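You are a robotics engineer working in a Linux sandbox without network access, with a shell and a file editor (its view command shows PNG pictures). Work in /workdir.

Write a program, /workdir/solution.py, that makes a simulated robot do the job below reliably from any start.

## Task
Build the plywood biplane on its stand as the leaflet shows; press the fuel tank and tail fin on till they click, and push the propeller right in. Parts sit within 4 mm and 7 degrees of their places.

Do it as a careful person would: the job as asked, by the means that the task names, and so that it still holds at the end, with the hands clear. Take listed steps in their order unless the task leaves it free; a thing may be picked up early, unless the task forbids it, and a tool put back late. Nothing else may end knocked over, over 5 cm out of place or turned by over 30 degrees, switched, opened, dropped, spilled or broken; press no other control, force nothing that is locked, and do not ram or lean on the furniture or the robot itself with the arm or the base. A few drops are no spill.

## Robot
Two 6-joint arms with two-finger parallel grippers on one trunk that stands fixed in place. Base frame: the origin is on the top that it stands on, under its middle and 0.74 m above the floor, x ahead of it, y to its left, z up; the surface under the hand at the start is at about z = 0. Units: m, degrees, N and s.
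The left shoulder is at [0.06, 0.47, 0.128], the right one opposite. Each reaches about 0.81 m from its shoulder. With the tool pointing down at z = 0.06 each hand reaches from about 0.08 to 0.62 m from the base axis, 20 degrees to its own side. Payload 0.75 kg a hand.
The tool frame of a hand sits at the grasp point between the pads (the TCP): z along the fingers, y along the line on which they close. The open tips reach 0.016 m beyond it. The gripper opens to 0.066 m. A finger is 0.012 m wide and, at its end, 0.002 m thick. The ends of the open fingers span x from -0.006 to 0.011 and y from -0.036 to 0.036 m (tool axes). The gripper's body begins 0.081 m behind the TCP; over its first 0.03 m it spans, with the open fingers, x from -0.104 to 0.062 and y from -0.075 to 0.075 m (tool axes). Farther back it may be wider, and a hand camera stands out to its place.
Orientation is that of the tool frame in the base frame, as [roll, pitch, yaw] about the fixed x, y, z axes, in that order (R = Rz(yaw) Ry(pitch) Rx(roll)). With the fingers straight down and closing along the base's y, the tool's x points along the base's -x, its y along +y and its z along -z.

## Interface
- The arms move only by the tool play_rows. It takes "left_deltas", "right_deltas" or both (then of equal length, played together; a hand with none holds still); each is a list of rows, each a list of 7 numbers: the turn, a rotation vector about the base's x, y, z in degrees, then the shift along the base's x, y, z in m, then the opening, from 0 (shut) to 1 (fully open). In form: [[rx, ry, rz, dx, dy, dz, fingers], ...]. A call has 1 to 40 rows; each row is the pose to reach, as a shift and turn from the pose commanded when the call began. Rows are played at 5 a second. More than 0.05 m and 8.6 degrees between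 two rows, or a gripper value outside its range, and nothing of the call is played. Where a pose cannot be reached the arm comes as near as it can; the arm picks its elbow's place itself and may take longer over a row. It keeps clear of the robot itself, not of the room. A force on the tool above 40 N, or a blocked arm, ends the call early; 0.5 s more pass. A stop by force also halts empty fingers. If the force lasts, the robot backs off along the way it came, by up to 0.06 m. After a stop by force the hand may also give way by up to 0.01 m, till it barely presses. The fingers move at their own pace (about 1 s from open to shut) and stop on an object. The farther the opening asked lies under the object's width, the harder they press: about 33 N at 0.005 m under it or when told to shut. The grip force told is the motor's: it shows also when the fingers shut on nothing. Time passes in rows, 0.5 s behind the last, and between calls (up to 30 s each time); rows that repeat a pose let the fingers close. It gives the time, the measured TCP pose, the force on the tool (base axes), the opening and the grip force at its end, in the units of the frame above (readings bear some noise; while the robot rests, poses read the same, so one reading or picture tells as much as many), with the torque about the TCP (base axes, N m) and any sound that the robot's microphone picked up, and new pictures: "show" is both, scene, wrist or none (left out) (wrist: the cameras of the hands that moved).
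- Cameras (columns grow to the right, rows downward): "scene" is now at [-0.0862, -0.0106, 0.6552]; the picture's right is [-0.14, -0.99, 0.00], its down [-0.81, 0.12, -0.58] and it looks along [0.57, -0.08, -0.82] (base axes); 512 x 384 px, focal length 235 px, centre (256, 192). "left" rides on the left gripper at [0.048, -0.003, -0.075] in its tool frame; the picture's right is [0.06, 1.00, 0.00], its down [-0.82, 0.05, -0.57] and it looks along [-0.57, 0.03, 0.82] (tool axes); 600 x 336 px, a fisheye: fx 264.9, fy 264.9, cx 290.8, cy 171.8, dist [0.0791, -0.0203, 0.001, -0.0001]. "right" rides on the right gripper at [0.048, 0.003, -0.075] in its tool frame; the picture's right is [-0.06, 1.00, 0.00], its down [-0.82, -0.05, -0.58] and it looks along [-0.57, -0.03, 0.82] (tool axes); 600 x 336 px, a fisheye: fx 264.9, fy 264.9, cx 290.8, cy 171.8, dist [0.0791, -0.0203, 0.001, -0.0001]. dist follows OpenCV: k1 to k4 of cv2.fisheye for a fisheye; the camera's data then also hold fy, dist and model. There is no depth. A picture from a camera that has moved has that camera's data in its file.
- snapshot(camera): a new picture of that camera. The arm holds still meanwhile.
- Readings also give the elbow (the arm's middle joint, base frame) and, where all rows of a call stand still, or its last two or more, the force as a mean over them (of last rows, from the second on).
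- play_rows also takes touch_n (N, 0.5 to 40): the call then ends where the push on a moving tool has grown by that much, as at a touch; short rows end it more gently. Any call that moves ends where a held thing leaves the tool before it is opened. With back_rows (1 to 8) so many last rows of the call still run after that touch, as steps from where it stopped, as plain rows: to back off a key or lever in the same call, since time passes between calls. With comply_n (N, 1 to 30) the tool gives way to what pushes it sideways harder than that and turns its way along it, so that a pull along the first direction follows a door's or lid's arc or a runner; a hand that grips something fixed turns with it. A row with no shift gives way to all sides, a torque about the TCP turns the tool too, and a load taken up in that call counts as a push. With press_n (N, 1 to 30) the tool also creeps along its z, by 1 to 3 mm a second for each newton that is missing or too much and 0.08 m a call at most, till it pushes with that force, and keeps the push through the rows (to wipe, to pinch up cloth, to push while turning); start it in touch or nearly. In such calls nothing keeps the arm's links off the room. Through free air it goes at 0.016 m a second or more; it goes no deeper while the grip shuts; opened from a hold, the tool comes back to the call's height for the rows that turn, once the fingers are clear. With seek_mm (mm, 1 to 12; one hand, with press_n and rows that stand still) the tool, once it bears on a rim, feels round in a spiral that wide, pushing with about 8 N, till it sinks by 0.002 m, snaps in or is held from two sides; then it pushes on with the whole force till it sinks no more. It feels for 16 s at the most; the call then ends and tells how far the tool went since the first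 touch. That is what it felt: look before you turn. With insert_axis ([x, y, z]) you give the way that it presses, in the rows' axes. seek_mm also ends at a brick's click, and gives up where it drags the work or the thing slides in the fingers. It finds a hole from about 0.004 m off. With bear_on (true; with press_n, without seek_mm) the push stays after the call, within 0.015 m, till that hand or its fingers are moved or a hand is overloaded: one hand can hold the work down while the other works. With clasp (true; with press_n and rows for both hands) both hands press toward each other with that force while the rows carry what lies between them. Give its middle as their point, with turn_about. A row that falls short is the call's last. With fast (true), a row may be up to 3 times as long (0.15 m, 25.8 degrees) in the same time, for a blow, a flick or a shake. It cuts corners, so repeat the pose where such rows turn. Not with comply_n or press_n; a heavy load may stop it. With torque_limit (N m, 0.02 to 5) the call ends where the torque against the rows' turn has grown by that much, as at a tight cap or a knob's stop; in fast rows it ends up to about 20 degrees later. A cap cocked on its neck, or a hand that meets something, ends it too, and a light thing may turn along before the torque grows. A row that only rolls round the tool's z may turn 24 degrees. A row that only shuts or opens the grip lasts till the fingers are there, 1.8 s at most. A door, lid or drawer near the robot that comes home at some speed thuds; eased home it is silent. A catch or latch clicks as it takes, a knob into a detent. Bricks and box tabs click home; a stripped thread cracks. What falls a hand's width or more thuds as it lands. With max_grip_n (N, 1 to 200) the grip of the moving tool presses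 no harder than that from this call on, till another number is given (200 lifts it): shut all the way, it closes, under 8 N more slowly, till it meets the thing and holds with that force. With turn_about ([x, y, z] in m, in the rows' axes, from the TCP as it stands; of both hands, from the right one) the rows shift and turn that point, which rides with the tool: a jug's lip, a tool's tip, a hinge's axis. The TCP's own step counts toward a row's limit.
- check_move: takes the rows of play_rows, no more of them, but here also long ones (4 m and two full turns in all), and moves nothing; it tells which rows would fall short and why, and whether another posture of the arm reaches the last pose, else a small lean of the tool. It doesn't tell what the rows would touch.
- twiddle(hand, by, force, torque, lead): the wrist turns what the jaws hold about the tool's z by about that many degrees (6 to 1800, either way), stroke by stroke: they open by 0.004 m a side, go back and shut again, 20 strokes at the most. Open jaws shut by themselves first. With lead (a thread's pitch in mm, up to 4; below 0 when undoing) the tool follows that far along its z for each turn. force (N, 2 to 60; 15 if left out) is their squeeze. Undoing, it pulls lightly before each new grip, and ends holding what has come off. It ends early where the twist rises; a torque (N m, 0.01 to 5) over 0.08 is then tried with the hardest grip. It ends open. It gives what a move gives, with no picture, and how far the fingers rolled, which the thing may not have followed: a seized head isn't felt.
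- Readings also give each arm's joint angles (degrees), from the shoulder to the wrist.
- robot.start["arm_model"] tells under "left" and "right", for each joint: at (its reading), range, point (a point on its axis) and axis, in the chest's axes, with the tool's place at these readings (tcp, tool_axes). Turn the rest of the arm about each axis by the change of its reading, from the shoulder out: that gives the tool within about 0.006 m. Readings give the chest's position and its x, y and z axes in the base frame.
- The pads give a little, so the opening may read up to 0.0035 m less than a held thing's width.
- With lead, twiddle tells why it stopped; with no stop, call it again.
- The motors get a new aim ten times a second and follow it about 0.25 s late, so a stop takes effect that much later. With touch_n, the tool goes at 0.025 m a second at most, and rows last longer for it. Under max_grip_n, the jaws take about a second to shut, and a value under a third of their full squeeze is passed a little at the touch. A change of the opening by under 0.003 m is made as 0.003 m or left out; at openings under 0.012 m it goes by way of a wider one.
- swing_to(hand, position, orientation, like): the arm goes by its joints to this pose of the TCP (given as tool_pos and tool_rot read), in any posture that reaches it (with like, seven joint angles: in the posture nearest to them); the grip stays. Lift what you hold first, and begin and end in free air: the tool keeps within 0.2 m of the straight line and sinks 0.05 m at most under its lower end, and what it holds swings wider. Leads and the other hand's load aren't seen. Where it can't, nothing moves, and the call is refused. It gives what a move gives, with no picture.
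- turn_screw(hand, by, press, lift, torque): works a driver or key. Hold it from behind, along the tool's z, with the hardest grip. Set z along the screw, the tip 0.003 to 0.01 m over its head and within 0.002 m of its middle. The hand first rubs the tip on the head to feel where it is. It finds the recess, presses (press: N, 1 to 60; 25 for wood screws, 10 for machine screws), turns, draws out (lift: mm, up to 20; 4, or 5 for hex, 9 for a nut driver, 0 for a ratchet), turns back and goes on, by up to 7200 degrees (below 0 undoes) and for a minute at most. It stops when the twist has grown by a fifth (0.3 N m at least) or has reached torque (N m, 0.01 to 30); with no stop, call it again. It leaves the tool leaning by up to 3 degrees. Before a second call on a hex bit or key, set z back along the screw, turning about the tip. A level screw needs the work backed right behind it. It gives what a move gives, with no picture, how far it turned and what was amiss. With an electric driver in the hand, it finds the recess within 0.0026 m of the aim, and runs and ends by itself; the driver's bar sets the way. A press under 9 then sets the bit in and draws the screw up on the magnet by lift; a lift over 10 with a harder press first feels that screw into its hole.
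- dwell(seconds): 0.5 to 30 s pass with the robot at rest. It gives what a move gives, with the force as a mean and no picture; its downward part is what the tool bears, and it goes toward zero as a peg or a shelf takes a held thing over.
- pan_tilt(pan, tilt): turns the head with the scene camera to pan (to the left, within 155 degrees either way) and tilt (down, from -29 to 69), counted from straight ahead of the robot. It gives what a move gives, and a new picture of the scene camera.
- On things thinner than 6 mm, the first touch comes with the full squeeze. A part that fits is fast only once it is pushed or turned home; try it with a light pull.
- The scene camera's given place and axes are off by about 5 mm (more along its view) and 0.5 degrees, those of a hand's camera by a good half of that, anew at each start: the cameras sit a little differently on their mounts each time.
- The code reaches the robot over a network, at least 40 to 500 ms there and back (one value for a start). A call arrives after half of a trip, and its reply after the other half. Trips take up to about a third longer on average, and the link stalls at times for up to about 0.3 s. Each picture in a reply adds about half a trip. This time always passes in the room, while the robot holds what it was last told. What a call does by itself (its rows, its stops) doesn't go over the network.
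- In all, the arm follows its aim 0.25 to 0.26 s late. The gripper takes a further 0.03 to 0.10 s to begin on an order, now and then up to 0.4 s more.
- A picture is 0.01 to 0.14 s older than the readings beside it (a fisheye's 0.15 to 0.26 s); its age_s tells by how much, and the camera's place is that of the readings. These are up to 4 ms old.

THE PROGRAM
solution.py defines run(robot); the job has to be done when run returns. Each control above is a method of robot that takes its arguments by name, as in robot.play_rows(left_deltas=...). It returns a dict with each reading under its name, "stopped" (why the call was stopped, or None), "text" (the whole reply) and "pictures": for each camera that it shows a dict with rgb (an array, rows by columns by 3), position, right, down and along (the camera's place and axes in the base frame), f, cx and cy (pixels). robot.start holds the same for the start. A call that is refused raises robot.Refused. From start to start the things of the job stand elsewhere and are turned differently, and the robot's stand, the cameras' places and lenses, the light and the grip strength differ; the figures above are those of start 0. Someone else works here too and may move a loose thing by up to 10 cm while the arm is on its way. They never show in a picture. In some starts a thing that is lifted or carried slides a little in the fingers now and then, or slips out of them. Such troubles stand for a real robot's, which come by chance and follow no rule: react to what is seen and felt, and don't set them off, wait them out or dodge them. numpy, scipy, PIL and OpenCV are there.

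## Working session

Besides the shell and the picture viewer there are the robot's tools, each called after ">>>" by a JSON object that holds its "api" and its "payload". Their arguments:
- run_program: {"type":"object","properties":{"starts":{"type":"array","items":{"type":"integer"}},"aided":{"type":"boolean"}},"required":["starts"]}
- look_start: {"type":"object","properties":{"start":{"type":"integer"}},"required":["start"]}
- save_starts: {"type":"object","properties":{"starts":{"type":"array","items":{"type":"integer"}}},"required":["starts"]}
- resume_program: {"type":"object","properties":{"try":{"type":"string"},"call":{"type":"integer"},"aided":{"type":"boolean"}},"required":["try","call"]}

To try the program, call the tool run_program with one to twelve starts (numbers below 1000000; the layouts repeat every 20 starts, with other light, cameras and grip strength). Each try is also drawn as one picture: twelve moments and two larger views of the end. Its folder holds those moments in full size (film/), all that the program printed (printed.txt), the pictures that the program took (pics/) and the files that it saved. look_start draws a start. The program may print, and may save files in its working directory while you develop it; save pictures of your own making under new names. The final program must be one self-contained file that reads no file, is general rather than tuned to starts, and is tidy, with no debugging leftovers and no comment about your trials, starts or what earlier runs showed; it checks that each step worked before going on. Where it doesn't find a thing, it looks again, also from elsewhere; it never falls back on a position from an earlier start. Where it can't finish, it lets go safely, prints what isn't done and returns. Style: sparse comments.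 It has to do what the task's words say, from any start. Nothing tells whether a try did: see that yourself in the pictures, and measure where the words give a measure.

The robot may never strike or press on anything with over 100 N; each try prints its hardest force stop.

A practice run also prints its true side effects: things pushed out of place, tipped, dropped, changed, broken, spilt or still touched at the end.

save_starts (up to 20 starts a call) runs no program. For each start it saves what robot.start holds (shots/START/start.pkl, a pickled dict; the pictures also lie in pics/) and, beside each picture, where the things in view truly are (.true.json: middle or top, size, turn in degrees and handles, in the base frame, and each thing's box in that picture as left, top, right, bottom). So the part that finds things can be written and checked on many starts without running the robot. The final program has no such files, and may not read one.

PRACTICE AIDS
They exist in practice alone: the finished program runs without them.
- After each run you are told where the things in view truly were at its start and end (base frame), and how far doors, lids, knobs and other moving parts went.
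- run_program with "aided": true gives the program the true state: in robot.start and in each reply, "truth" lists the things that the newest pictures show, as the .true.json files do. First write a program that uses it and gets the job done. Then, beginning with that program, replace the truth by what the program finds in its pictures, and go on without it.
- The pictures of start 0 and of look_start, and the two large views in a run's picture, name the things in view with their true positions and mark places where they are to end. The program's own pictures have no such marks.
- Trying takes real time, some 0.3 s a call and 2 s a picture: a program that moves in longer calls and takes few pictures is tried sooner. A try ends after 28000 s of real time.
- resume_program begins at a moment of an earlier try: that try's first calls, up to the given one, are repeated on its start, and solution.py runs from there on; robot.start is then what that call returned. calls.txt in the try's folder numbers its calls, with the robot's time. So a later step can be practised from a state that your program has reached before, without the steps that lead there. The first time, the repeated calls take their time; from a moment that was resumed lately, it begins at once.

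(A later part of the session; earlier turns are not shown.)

View /workdir/tmp/m0.png

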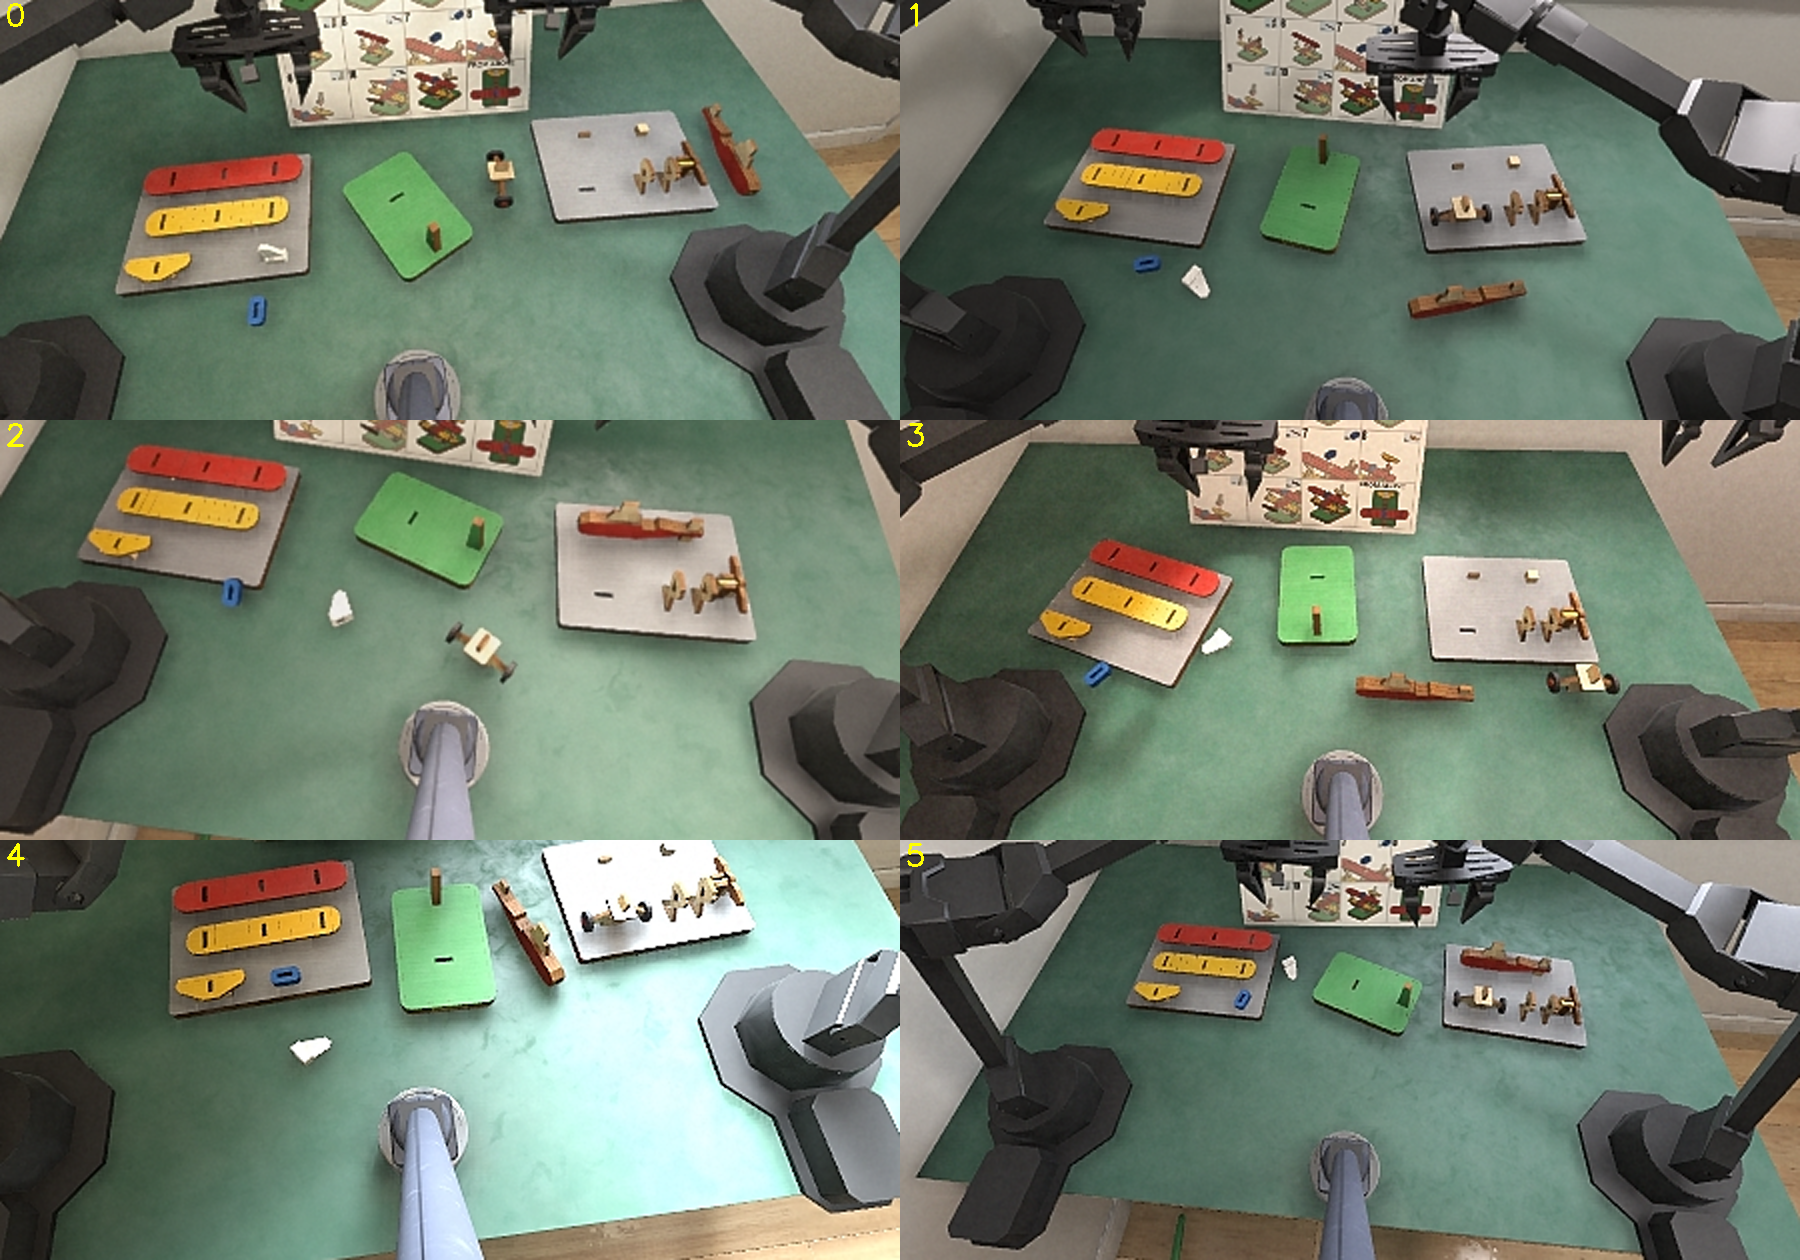

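View /workdir/tmp/m1.png

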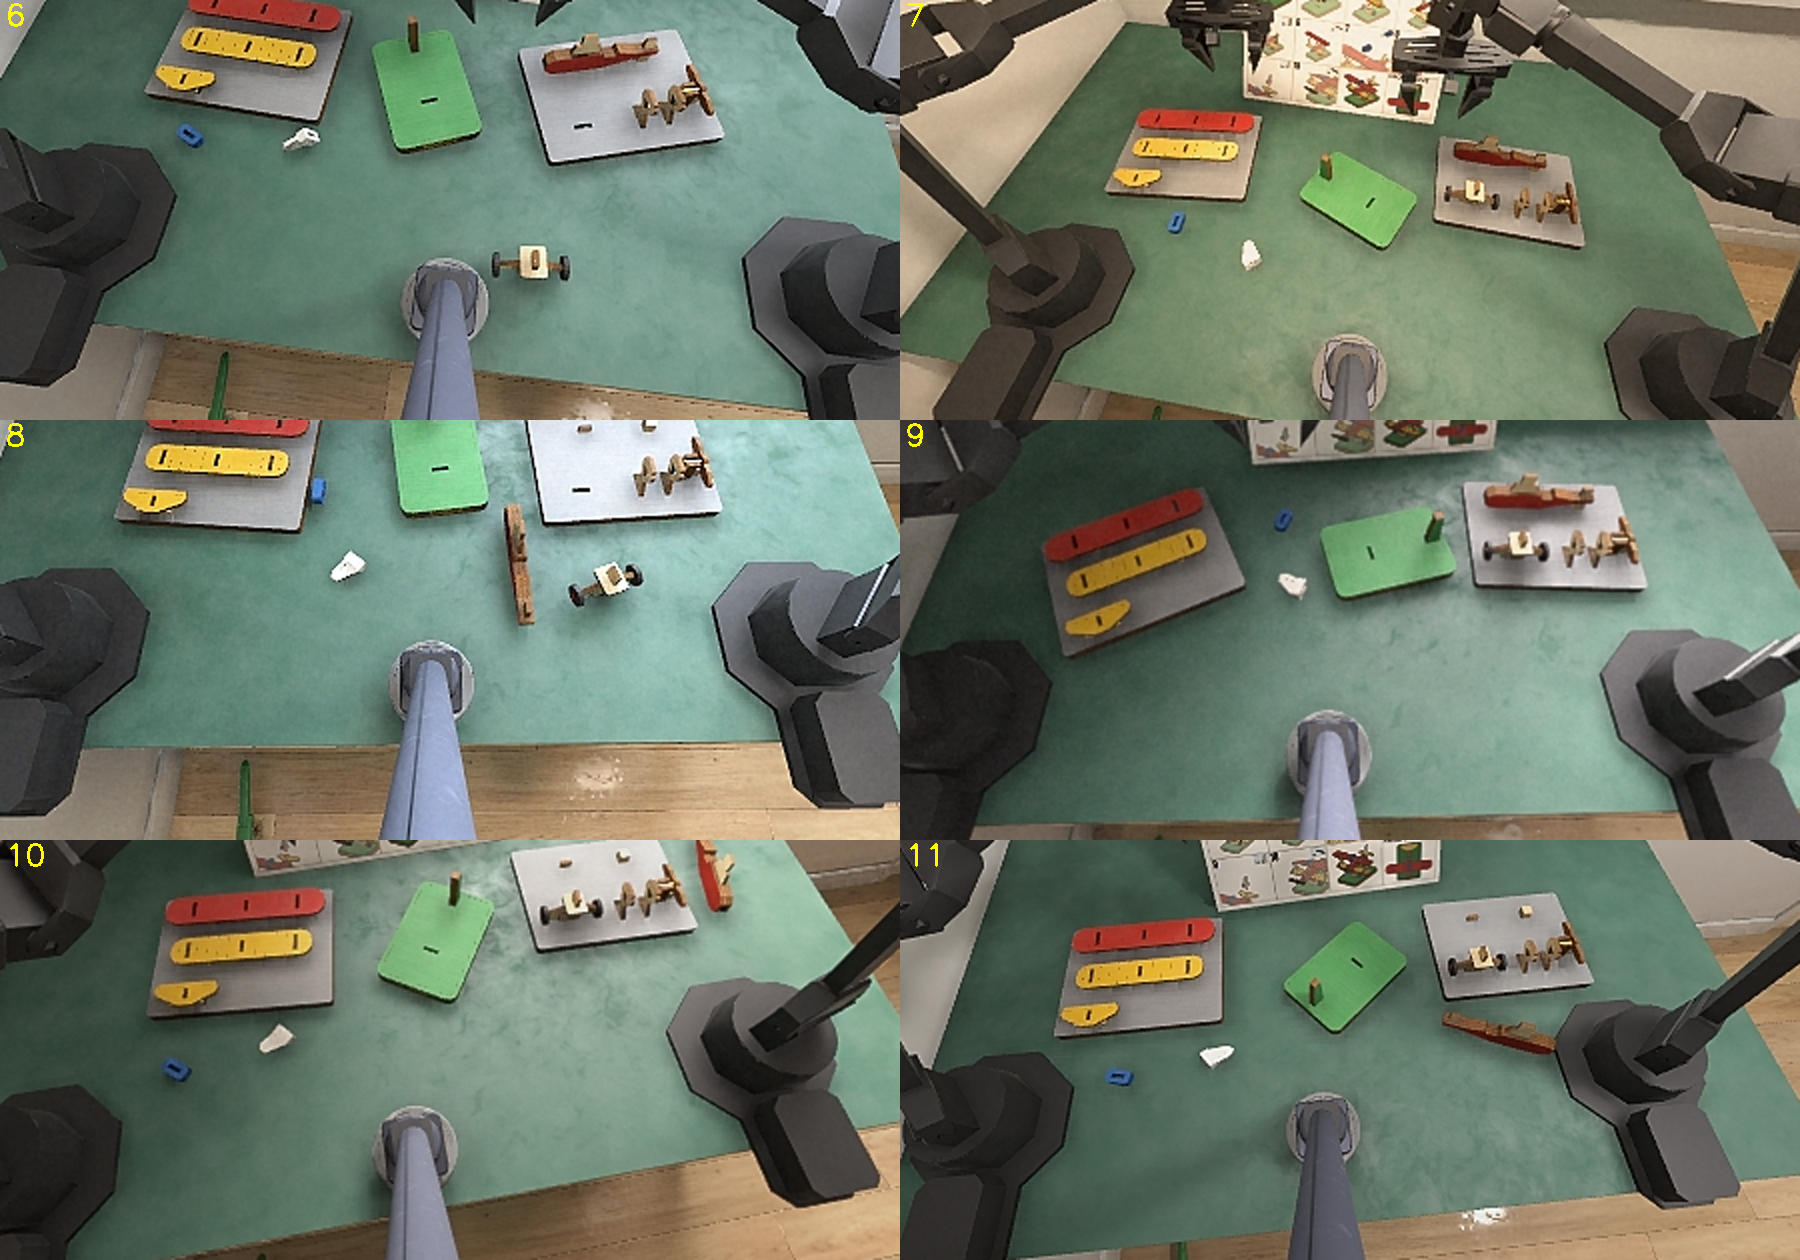

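View /workdir/tmp/m2.png

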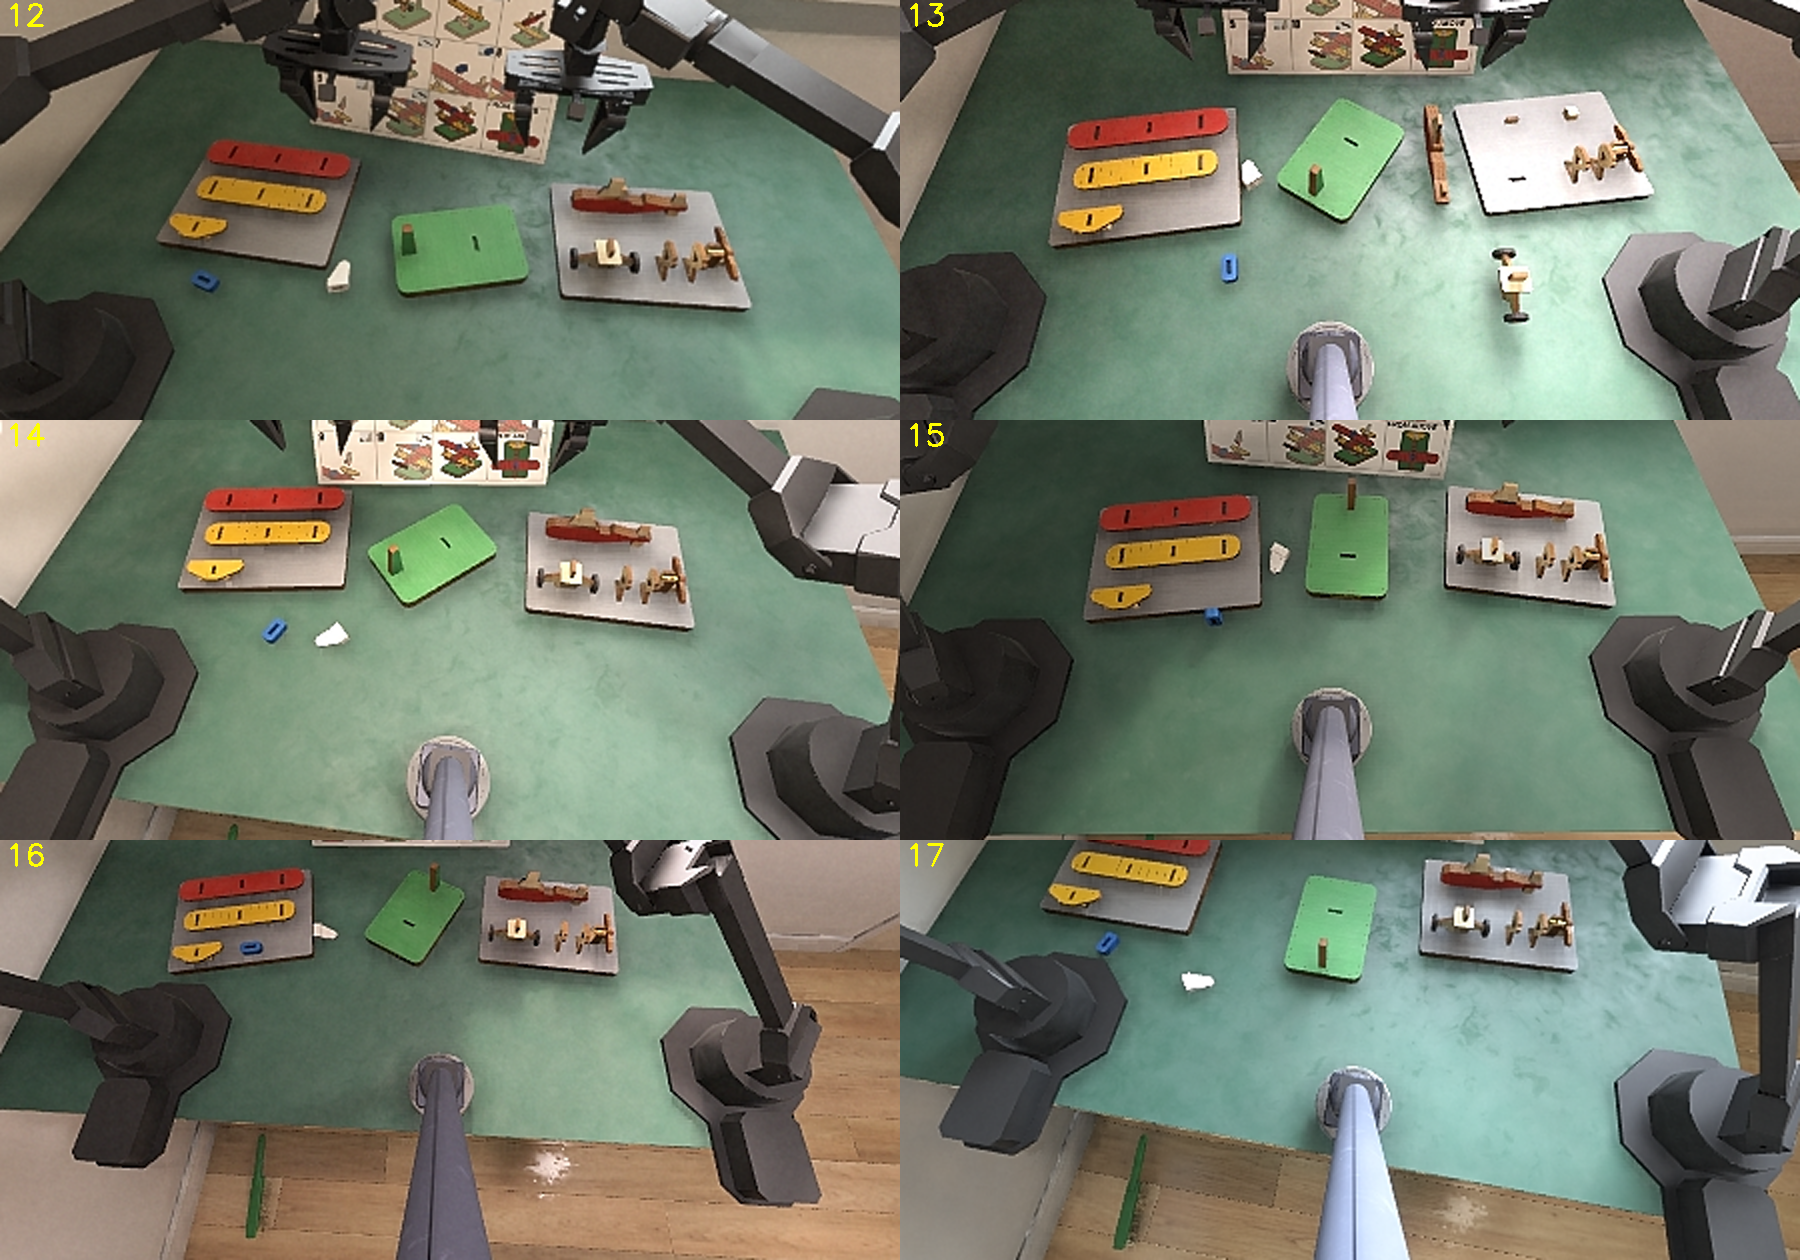

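```bash
cd /workdir; cat > solution.py <<'E'
import numpy as np, os, sys, time, pickle
from scipy.spatial.transform import Rotation as Rot

def rpy(a): return Rot.from_euler('xyz', a, degrees=True).as_matrix()
DOWN = rpy([180,0,180])
def Rz(a): return Rot.from_euler('z', a, degrees=True).as_matrix()
def Ry(a): return Rot.from_euler('y', a, degrees=True).as_matrix()

class B:
    def __init__(s, robot):
        s.r=robot; s.last=robot.start; s.grip={'left':1,'right':1}; s.log=[]
    def pose(s,h): return np.array(s.last[h+'_tool_pos']), rpy(s.last[h+'_tool_rot'])
    def go(s,h,p,R,show=None):
        p0,R0=s.pose(h)
        d=np.array(p)-p0; w=Rot.from_matrix(R@R0.T).as_rotvec(degrees=True)
        n=int(max(np.linalg.norm(d)/0.03,np.linalg.norm(w)/7,1))+1
        rows=[[*(w*k/n),*(d*k/n),s.grip[h]] for k in range(1,n+1)]
        rows+= [rows[-1]]
        kw={h+'_deltas':[[float(x) for x in r] for r in rows]}
        s.last=s.r.play_rows(**kw, show=show or 'none')
        p1,R1=s.pose(h)
        print(h,np.round(p,3),'err',np.round((p1-p)*1000,1),np.round(Rot.from_matrix(R1@R.T).as_rotvec(degrees=True),1),s.last['stopped'],s.last[h+'_contact_force'],s.last[h+'_joint angles'])
        if show: s.log.append(s.last)
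        return s.last

def run(robot):
    print(os.getcwd(), os.listdir('.'), os.path.exists('/workdir/tmp'), os.cpu_count())
    print([m for m in dir(robot) if not m.startswith('_')])
    print(robot.start['truth'])
    b=B(robot)
    b.go('left',[0.3,0.3,0.22],DOWN)
    R=Ry(-18)@DOWN
    for (x,z) in [(0.48,0.27),(0.43,0.19),(0.385,0.115)]:
        for y in [-0.2,-0.1]:
            r=b.go('right',[x,y,z],R,'wrist')
    print(r['text']); print(r.keys())
    b.go('right',[0.3,-0.3,0.22],DOWN)
    for (x,z) in [(0.48,0.27),(0.43,0.19),(0.385,0.115)]:
        for y in [0.1,0.0]:
            r=b.go('left',[x,y,z],R,'wrist')
    b.go('left',[0.3,0.3,0.22],DOWN)
    r=robot.pan_tilt(pan=-5,tilt=40); print(r['text'])
    pickle.dump(b.log,open('log.pkl','wb'))
E
```

```text
(no output)
```

>>> {"api": "run_program", "payload": {"starts": [0], "aided": true}}

```text
start 0: the program ran to its end; ended at 29 s after 16 calls; force stops 0; side effects: none; picture: runs/003_start0/film.png
truly, at the start (base frame, m): biplane stand middle [0.252, -0.013, 0.041], turned 118.0 degrees; undercarriage middle [0.281, -0.161, 0.036], turned 176.0 degrees; lower wing middle [0.276, 0.263, 0.028], turned -91.0 degrees; fuselage middle [0.289, -0.547, 0.035], turned -94.0 degrees; wing strut middle [0.246, -0.377, 0.036], turned -93.0 degrees; wing strut middle [0.244, -0.415, 0.036], turned -93.0 degrees; upper wing middle [0.349, 0.262, 0.028], turned -91.0 degrees; tailplane middle [0.206, 0.336, 0.028], turned -91.0 degrees; propeller middle [0.258, -0.452, 0.043], turned -3.0 degrees; fuel tank middle [0.135, 0.202, 0.007], turned 89.0 degrees; tail fin middle [0.203, 0.177, 0.038], turned -1.0 degrees; wing parts board middle [0.281, 0.263, 0.013], turned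 -91.0 degrees; biplane leaflet middle [0.534, -0.045, 0.133], turned -93.0 degrees; fuselage parts board middle [0.293, -0.363, 0.025], turned -93.0 degrees
truly, at the end (base frame, m): biplane stand middle [0.252, -0.013, 0.041], turned 118.0 degrees; undercarriage middle [0.281, -0.161, 0.036], turned 176.0 degrees; lower wing middle [0.276, 0.263, 0.028], turned -91.0 degrees; fuselage middle [0.289, -0.547, 0.035], turned -94.0 degrees; wing strut middle [0.246, -0.377, 0.036], turned -93.0 degrees; wing strut middle [0.244, -0.415, 0.036], turned -93.0 degrees; upper wing middle [0.349, 0.262, 0.028], turned -91.0 degrees; tailplane middle [0.206, 0.336, 0.028], turned -91.0 degrees; propeller middle [0.258, -0.452, 0.043], turned -3.0 degrees; fuel tank middle [0.135, 0.202, 0.007], turned 89.0 degrees; tail fin middle [0.203, 0.177, 0.038], turned -1.0 degrees; wing parts board middle [0.281, 0.263, 0.013], turned -91.0 degrees; fuselage parts board middle [0.293, -0.363, 0.025], turned -93.0 degrees; biplane leaflet middle [0.534, -0.045, 0.133], turned -93.0 degrees
t_finger_force: 0.1
right_joint angles: [54.1, 20.2, 0.0, 85.7, -16.0, 64.3, 60.1]
right_elbow: [0.1529, -0.341, 0.3889]
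right joints allow a turn about the tool's z of: [110.0, -230.0]
chest position: [-0.0002, 0.0002, 0.128]
chest axes: [[1.0, 0.0, 0.0], [0.0, 1.0, 0.0], [0.0, 0.0, 1.0]]
head pan, tilt: [-8.1, 54.7]
dict_keys(['stopped', 'text', 't', 'left_tool_pos', 'left_tool_rot', 'left_contact_force', 'left_torque', 'left_width', 'left_finger_force', 'left_joint angles', 'left_elbow', 'right_tool_pos', 'right_tool_rot', 'right_contact_force', 'right_torque', 'right_width', 'right_finger_force', 'right_joint angles', 'right_elbow', "right joints allow a turn about the tool's z of", 'chest position', 'chest axes', 'head pan, tilt', 'truth', 'pictures'])
right [ 0.3  -0.3   0.22] err [2.5 5.2 6.7] [ 0.5 -0.9 -0.2] None [5.8, 5.1, 2.8] [35.9, -12.0, 0.0, 103.5, 0.0, 87.6, 36.0]
left [0.48 0.1  0.27] err [-3.8  5.6 -8.5] [0.1 1.  0.3] None [-5.3, 5.4, -2.4] [45.6, 44.3, 0.0, 15.4, -12.8, 108.0, 40.6]
left [0.48 0.   0.27] err [ -4.3 103.3  -6.8] [-0.   0.4  0.1] None [-1.3, 1.7, 0.6] [45.9, 45.6, 0.0, 12.6, -13.3, 109.0, 40.2]
left [0.43 0.1  0.19] err [-1.7 -1.2 -9.6] [ 0.6  0.5 -0.2] None [9.3, -10.7, 2.4] [50.4, 25.7, 0.0, 64.6, -14.0, 79.0, 51.4]
left [0.43 0.   0.19] err [-0.4 14.5  6.3] [-0.3 -0.4  0.1] None [-2.6, 4.1, 0.7] [56.0, 52.4, 0.0, 13.7, -15.4, 102.7, 51.2]
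left [0.385 0.1   0.115] err [-5.2 -0.9 -5. ] [ 0.1 -0.1 -0.4] None [6.2, -9.7, -0.4] [55.2, 21.3, 0.0, 85.4, -16.4, 63.7, 60.8]
left [0.385 0.    0.115] err [5.  2.6 3.6] [ 0.3 -0.3  0.2] None [-7.1, 12.9, -3.1] [60.3, 40.4, 0.0, 51.5, -16.2, 79.6, 62.1]
left [0.3  0.3  0.22] err [-1.2 -2.4  5.8] [-0.8 -0.1  0.5] None [5.3, -5.2, 2.3] [35.4, -12.5, 0.0, 104.1, 0.6, 88.0, 35.8]
t: 29.1
left_tool_pos: [0.2986, 0.2977, 0.2256]
left_tool_rot: [-179.2, 0.0, -179.5]
left_contact_force: [5.1, -4.6, 2.3]
left_torque: [0.07, -0.02, 0.08]
left_width: 0.066
left_finger_force: 0.1
left_joint angles: [35.4, -12.6, 0.0, 104.2, 0.6, 88.0, 35.8]
left_elbow: [0.054, 0.4739, 0.4341]
right_tool_pos: [0.3018, -0.2959, 0.2263]
right_tool_rot: [179.5, 0.7, 179.8]
right_contact_force: [2.3, 2.4, 0.8]
right_torque: [0.02, -0.1, -0.13]
right_width: 0.066
right_finger_force: 0.1
right_joint angles: [35.8, -12.2, 0.0, 103.7, 0.0, 87.7, 35.9]
right_elbow: [0.0562, -0.4732, 0.434]
chest position: [-0.0002, 0.0002, 0.128]
chest axes: [[1.0, 0.0, 0.0], [0.0, 1.0, 0.0], [0.0, 0.0, 1.0]]
head pan, tilt: [-5.0, 40.0]
```

```bash
cd /workdir; ls -R runs/003_start0; head -c 5000 runs/003_start0/printed.txt; cat runs/003_start0/calls.txt | head -20
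```

```text
runs/003_start0:
calls.txt
film
film.png
log.pkl
pics
printed.txt
solution.py

runs/003_start0/film:
00_0s.png
01_5s.png
02_5s.png
03_11s.png
04_11s.png
05_17s.png
06_17s.png
07_23s.png
08_23s.png
09_29s.png
10_29s.png
11_29s.png

runs/003_start0/pics:
000_left.json
000_left.png
000_right.json
000_right.png
000_scene.json
000_scene.png
002_right.json
002_right.png
003_right.json
003_right.png
005_right.json
005_right.png
006_right.json
006_right.png
007_right.json
007_right.png
009_right.json
009_right.png
011_left.json
011_left.png
013_left.json
013_left.png
014_left.json
014_left.png
015_left.json
015_left.png
016_left.json
016_left.png
018_left.json
018_left.png
020_scene.json
020_scene.png
/workdir/runs/003_start0 ['.link', 'solution.py', 'printed.txt', 'pics'] True 2
['Refused', 'start']
[{'name': 'biplane stand', 'centre': [0.252, -0.013, 0.041], 'size': [0.124, 0.184, 0.082], 'yaw': 118.0, 'tilt': 0, 'foot_top_z': [0.0, 0.082]}, {'name': 'undercarriage', 'centre': [0.281, -0.161, 0.036], 'size': [0.092, 0.036, 0.071], 'yaw': 176.0, 'tilt': 0, 'foot_top_z': [0.0, 0.071]}, {'name': 'lower wing', 'centre': [0.276, 0.263, 0.028], 'size': [0.204, 0.042, 0.006], 'yaw': -91.0, 'tilt': 0, 'foot_top_z': [0.025, 0.031]}, {'name': 'fuselage', 'centre': [0.289, -0.547, 0.035], 'size': [0.019, 0.167, 0.07], 'yaw': -94.0, 'tilt': 0, 'foot_top_z': [0.0, 0.07]}, {'name': 'wing strut', 'centre': [0.246, -0.377, 0.036], 'size': [0.006, 0.036, 0.064], 'yaw': -93.0, 'tilt': 0, 'foot_top_z': [0.004, 0.068]}, {'name': 'wing strut', 'centre': [0.244, -0.415, 0.036], 'size': [0.006, 0.036, 0.064], 'yaw': -93.0, 'tilt': 0, 'foot_top_z': [0.004, 0.068]}, {'name': 'upper wing', 'centre': [0.349, 0.262, 0.028], 'size': [0.24, 0.048, 0.006], 'yaw': -91.0, 'tilt': 0, 'foot_top_z':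 [0.025, 0.031]}, {'name': 'tailplane', 'centre': [0.206, 0.336, 0.028], 'size': [0.088, 0.034, 0.006], 'yaw': -91.0, 'tilt': 0, 'foot_top_z': [0.025, 0.031]}, {'name': 'propeller', 'centre': [0.258, -0.452, 0.043], 'size': [0.084, 0.035, 0.02], 'yaw': -3.0, 'tilt': 0, 'foot_top_z': [0.033, 0.053]}, {'name': 'fuel tank', 'centre': [0.135, 0.202, 0.007], 'size': [0.02, 0.036, 0.013], 'yaw': 89.0, 'tilt': 0, 'foot_top_z': [0.0, 0.013]}, {'name': 'tail fin', 'centre': [0.203, 0.177, 0.038], 'size': [0.016, 0.031, 0.043], 'yaw': -1.0, 'tilt': 0, 'foot_top_z': [0.016, 0.059]}, {'name': 'wing parts board', 'centre': [0.281, 0.263, 0.013], 'size': [0.26, 0.2, 0.025], 'yaw': -91.0, 'tilt': 0, 'foot_top_z': [0.0, 0.025]}, {'name': 'biplane leaflet', 'centre': [0.534, -0.045, 0.133], 'size': [0.42, 0.193, 0.265], 'yaw': -93.0, 'tilt': 0, 'foot_top_z': [0.0, 0.265]}, {'name': 'fuselage parts board', 'centre': [0.293, -0.363, 0.025], 'size': [0.25, 0.19, 0.05], 'yaw': -93.0, 'tilt': 0, 'foot_top_z': [0.0, 0.05]}]
left [0.3  0.3  0.22] err [ 0.6 -1.4  4.3] [-0.3  0.1 -0.3] None [5.4, -4.4, 3.3] [35.3, -12.1, 0.0, 104.0, 0.3, 88.1, 35.0]
right [ 0.48 -0.2   0.27] err [-3.   0.1 -2.1] [-0.2  0.7  0.1] None [-9.8, -7.2, -6.1] [37.1, 19.5, 0.0, 57.5, -10.4, 89.2, 35.8]
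right [ 0.48 -0.1   0.27] err [ 0.7 -9.2 -2.6] [-0.1 -0.3  0.2] None [-4.8, -4.9, -2.2] [45.2, 44.1, 0.0, 14.8, -13.5, 107.6, 39.3]
right [ 0.43 -0.2   0.19] err [ 0.5  4.6 -0.5] [-0.1 -0.1  0.6] None [7.8, 7.0, 2.4] [41.7, 10.7, 0.0, 85.4, -12.6, 70.5, 43.9]
right [ 0.43 -0.1   0.19] err [-0.8 -6.3 -0.5] [ 0.1 -0.4 -0.1] None [-7.3, -9.4, -5.4] [49.9, 23.7, 0.0, 66.3, -14.2, 78.3, 51.5]
right [ 0.385 -0.2    0.115] err [-0.3  4.5 -0.2] [-0.2  0.3 -0.4] None [6.0, 7.2, 0.8] [46.2, 8.4, 0.0, 103.3, -15.4, 57.0, 53.7]
right [ 0.385 -0.1    0.115] err [-1.4 -6.9  2.2] [ 0.1  0.1 -0.3] None [-4.1, -6.2, -0.3] [54.1, 20.2, 0.0, 85.7, -16.0, 64.3, 60.1]
t: 12.2
left_tool_pos: [0.3001, 0.2995, 0.224]
left_tool_rot: [-179.7, -0.1, 179.8]
left_contact_force: [3.3, -4.4, 1.3]
left_torque: [0.07, 0.01, 0.03]
left_width: 0.066
left_finger_force: 0.0
left_joint angles: [35.2, -12.3, 0.0, 104.2, 0.3, 88.0, 34.9]
left_elbow: [0.0549, 0.4731, 0.434]
right_tool_pos: [0.3836, -0.1069, 0.1172]
right_tool_rot: [179.9, 17.9, 179.7]
right_contact_force: [-4.1, -6.2, -0.3]
right_torque: [-0.09, 0.12, 0.03]
right_width: 0.066
right_finger_force: 0.1
right_joint angles: [54.1, 20.2, 0.0, 85.7, -16.0, 64.3, 60.1]
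right_elbow: [0.1529, -0.341, 0.3889]
right joints allow a turn about the tool's z of: [110.0, -230.0]
chest position: [-0.0002, 0.0002, 0.128]
chest axes: [[1.0, 0.0, 0.0], [0.0, 1.0, 0.0], [0.0, 0.0, 1.0]]
head pan, tilt: [-8.1, 54.7]
dict_keys(['stopped', 'text', 't', 'left_tool_pos', 'left_tool_rot', 'left_contact_force', 'left_torque', 'left_width', 'left_finger_force', 'left_joint angles', 'left_elbow', 'right_tool_pos', 'right_tool_rot', 'right_contact_force', 'right_torque', 'right_width', 'right_finger_force', 'right_joint angles', 'right_elbow', "right joints allow a turn about the tool's z of", 'chest position', 'chest axes', 'head pan, tilt', 'truth', 'pictures'])
right [ 0.3  -0.3   0.22] err [2.5 5.2 6.7] [ 0.5 -0.9 -0.2] None [5.8, 5.1, 2.8] [35.9, -12.0, 0.0, 103.5, 0.0, 87.6, 36.0]
left [0.48 0.1  0.27] err [-3.8  5.6 -8.5] [0.1 1.  0.3] None [-5.3, 5.4, -2.4] [45.6, 44.3, 0.0, 15.4, -12.8, 108.0, 40.6]
left [0.48 0.   0.27] err [ -4.3 103.3  -6.8] [-0.   0.4  0.1] None [-1.3, 1.7, 0.6] [45.9, 45.6, 0.0, 12.6, -13.3, 109.0, 40.2]
left [0.43 0.1  0.19] err [-1.7 -1.2 -9.6] [ 0.6  0.5 -0.2] None [9.3, -10.7, 2.4] [50.4, 25.7, 0.0, 64.6, -14.0, 79.0, 51.4]
left [0.43 0.   0.19] err [-0.4 14.5  6.3] [-0.3 -0.4  0.1] None [-2.6, 4.1, 0.7] [56.0, 52.4, 0.0, 13.7, -15.4, 102.7, 51.2]
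left [0.385 0.1   0.115] err [-5.2 -0.9 -5. ] [ 0.1 -0.1 -0.4] None [6.2, -9.7, -0.4] [55.2, 21.3, 0.0, 85.4, -16.4, 63.1 2.0 s play_rows
2 3.8 s play_rows
3 5.2 s play_rows
4 7.1 s play_rows
5 8.8 s play_rows
6 10.6 s play_rows
7 12.2 s play_rows
8 14.6 s play_rows
9 17.2 s play_rows
10 18.0 s play_rows
11 19.6 s play_rows
12 21.2 s play_rows
13 23.2 s play_rows
14 24.9 s play_rows
15 27.9 s play_rows
16 29.1 s pan_tilt
```

View /workdir/runs/003_start0/film.png

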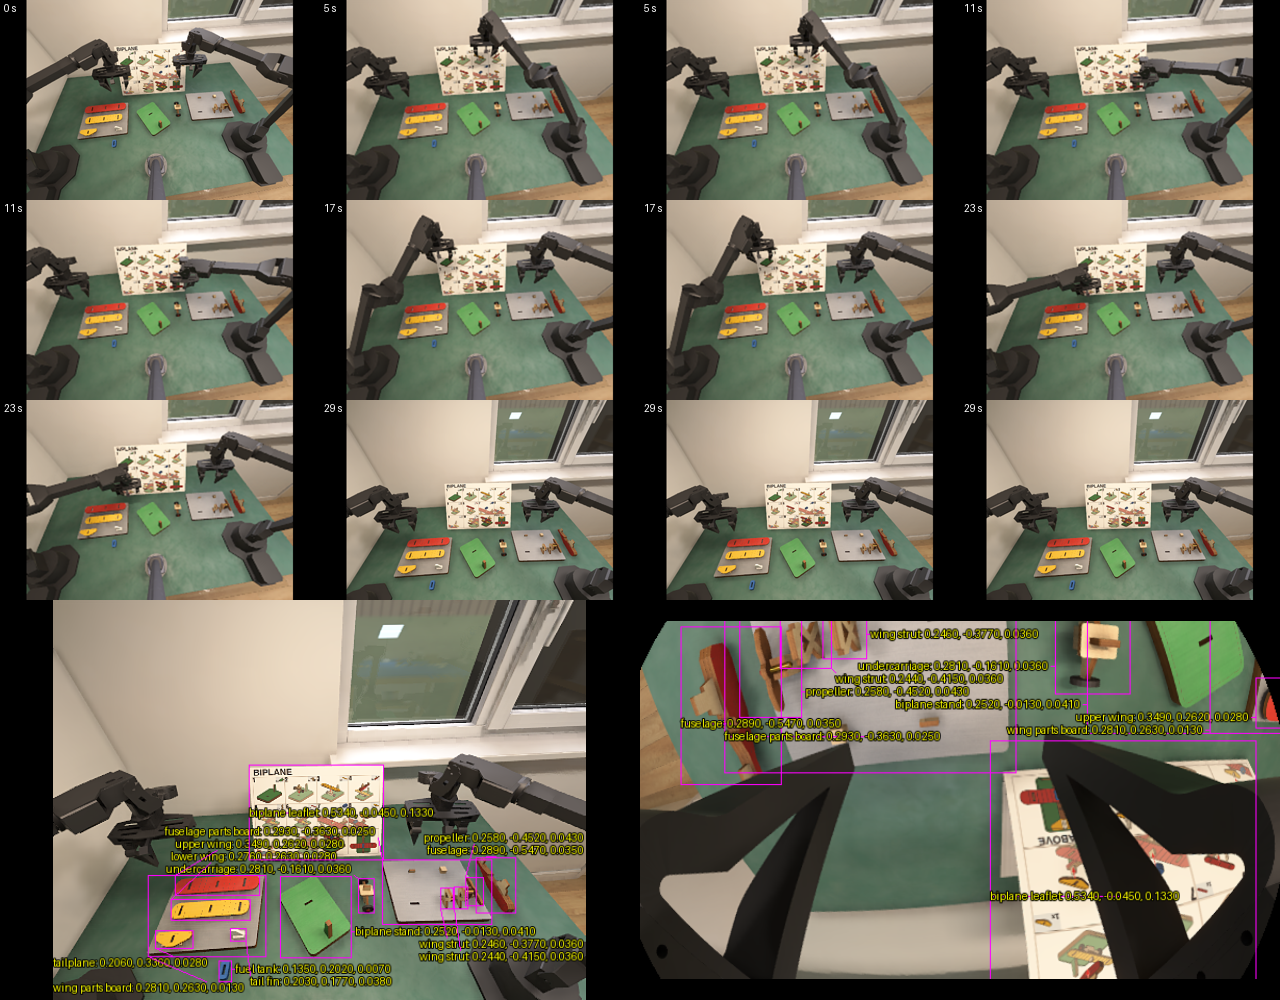

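```bash
cd /workdir; cat > tmp/mm.py <<'E'
import sys, cv2, numpy as np, glob, os
# usage: mm.py out cols scale rot files...
out,cols,sc,rot=sys.argv[1],int(sys.argv[2]),float(sys.argv[3]),int(sys.argv[4])
ims=[]
for f in sys.argv[5:]:
    im=cv2.imread(f)
    if rot: im=im[::-1,::-1].copy()
    im=cv2.resize(im,None,fx=sc,fy=sc,interpolation=cv2.INTER_CUBIC if sc>1 else cv2.INTER_AREA)
    cv2.putText(im,os.path.basename(f)[:-4],(3,14),0,0.5,(0,255,255),1)
    ims.append(im)
H=max(i.shape[0] for i in ims);W=max(i.shape[1] for i in ims)
ims=[cv2.copyMakeBorder(i,0,H-i.shape[0],0,W-i.shape[1],0) for i in ims]
while len(ims)%cols: ims.append(np.zeros_like(ims[0]))
cv2.imwrite(out,np.vstack([np.hstack(ims[j:j+cols]) for j in range(0,len(ims),cols)]))
E
cd runs/003_start0/pics; python3 /workdir/tmp/mm.py /workdir/tmp/a.png 2 1.6 1 011_left.png 003_right.png 014_left.png 006_right.png 016_left.png 009_right.png
```

```text
(no output)
```

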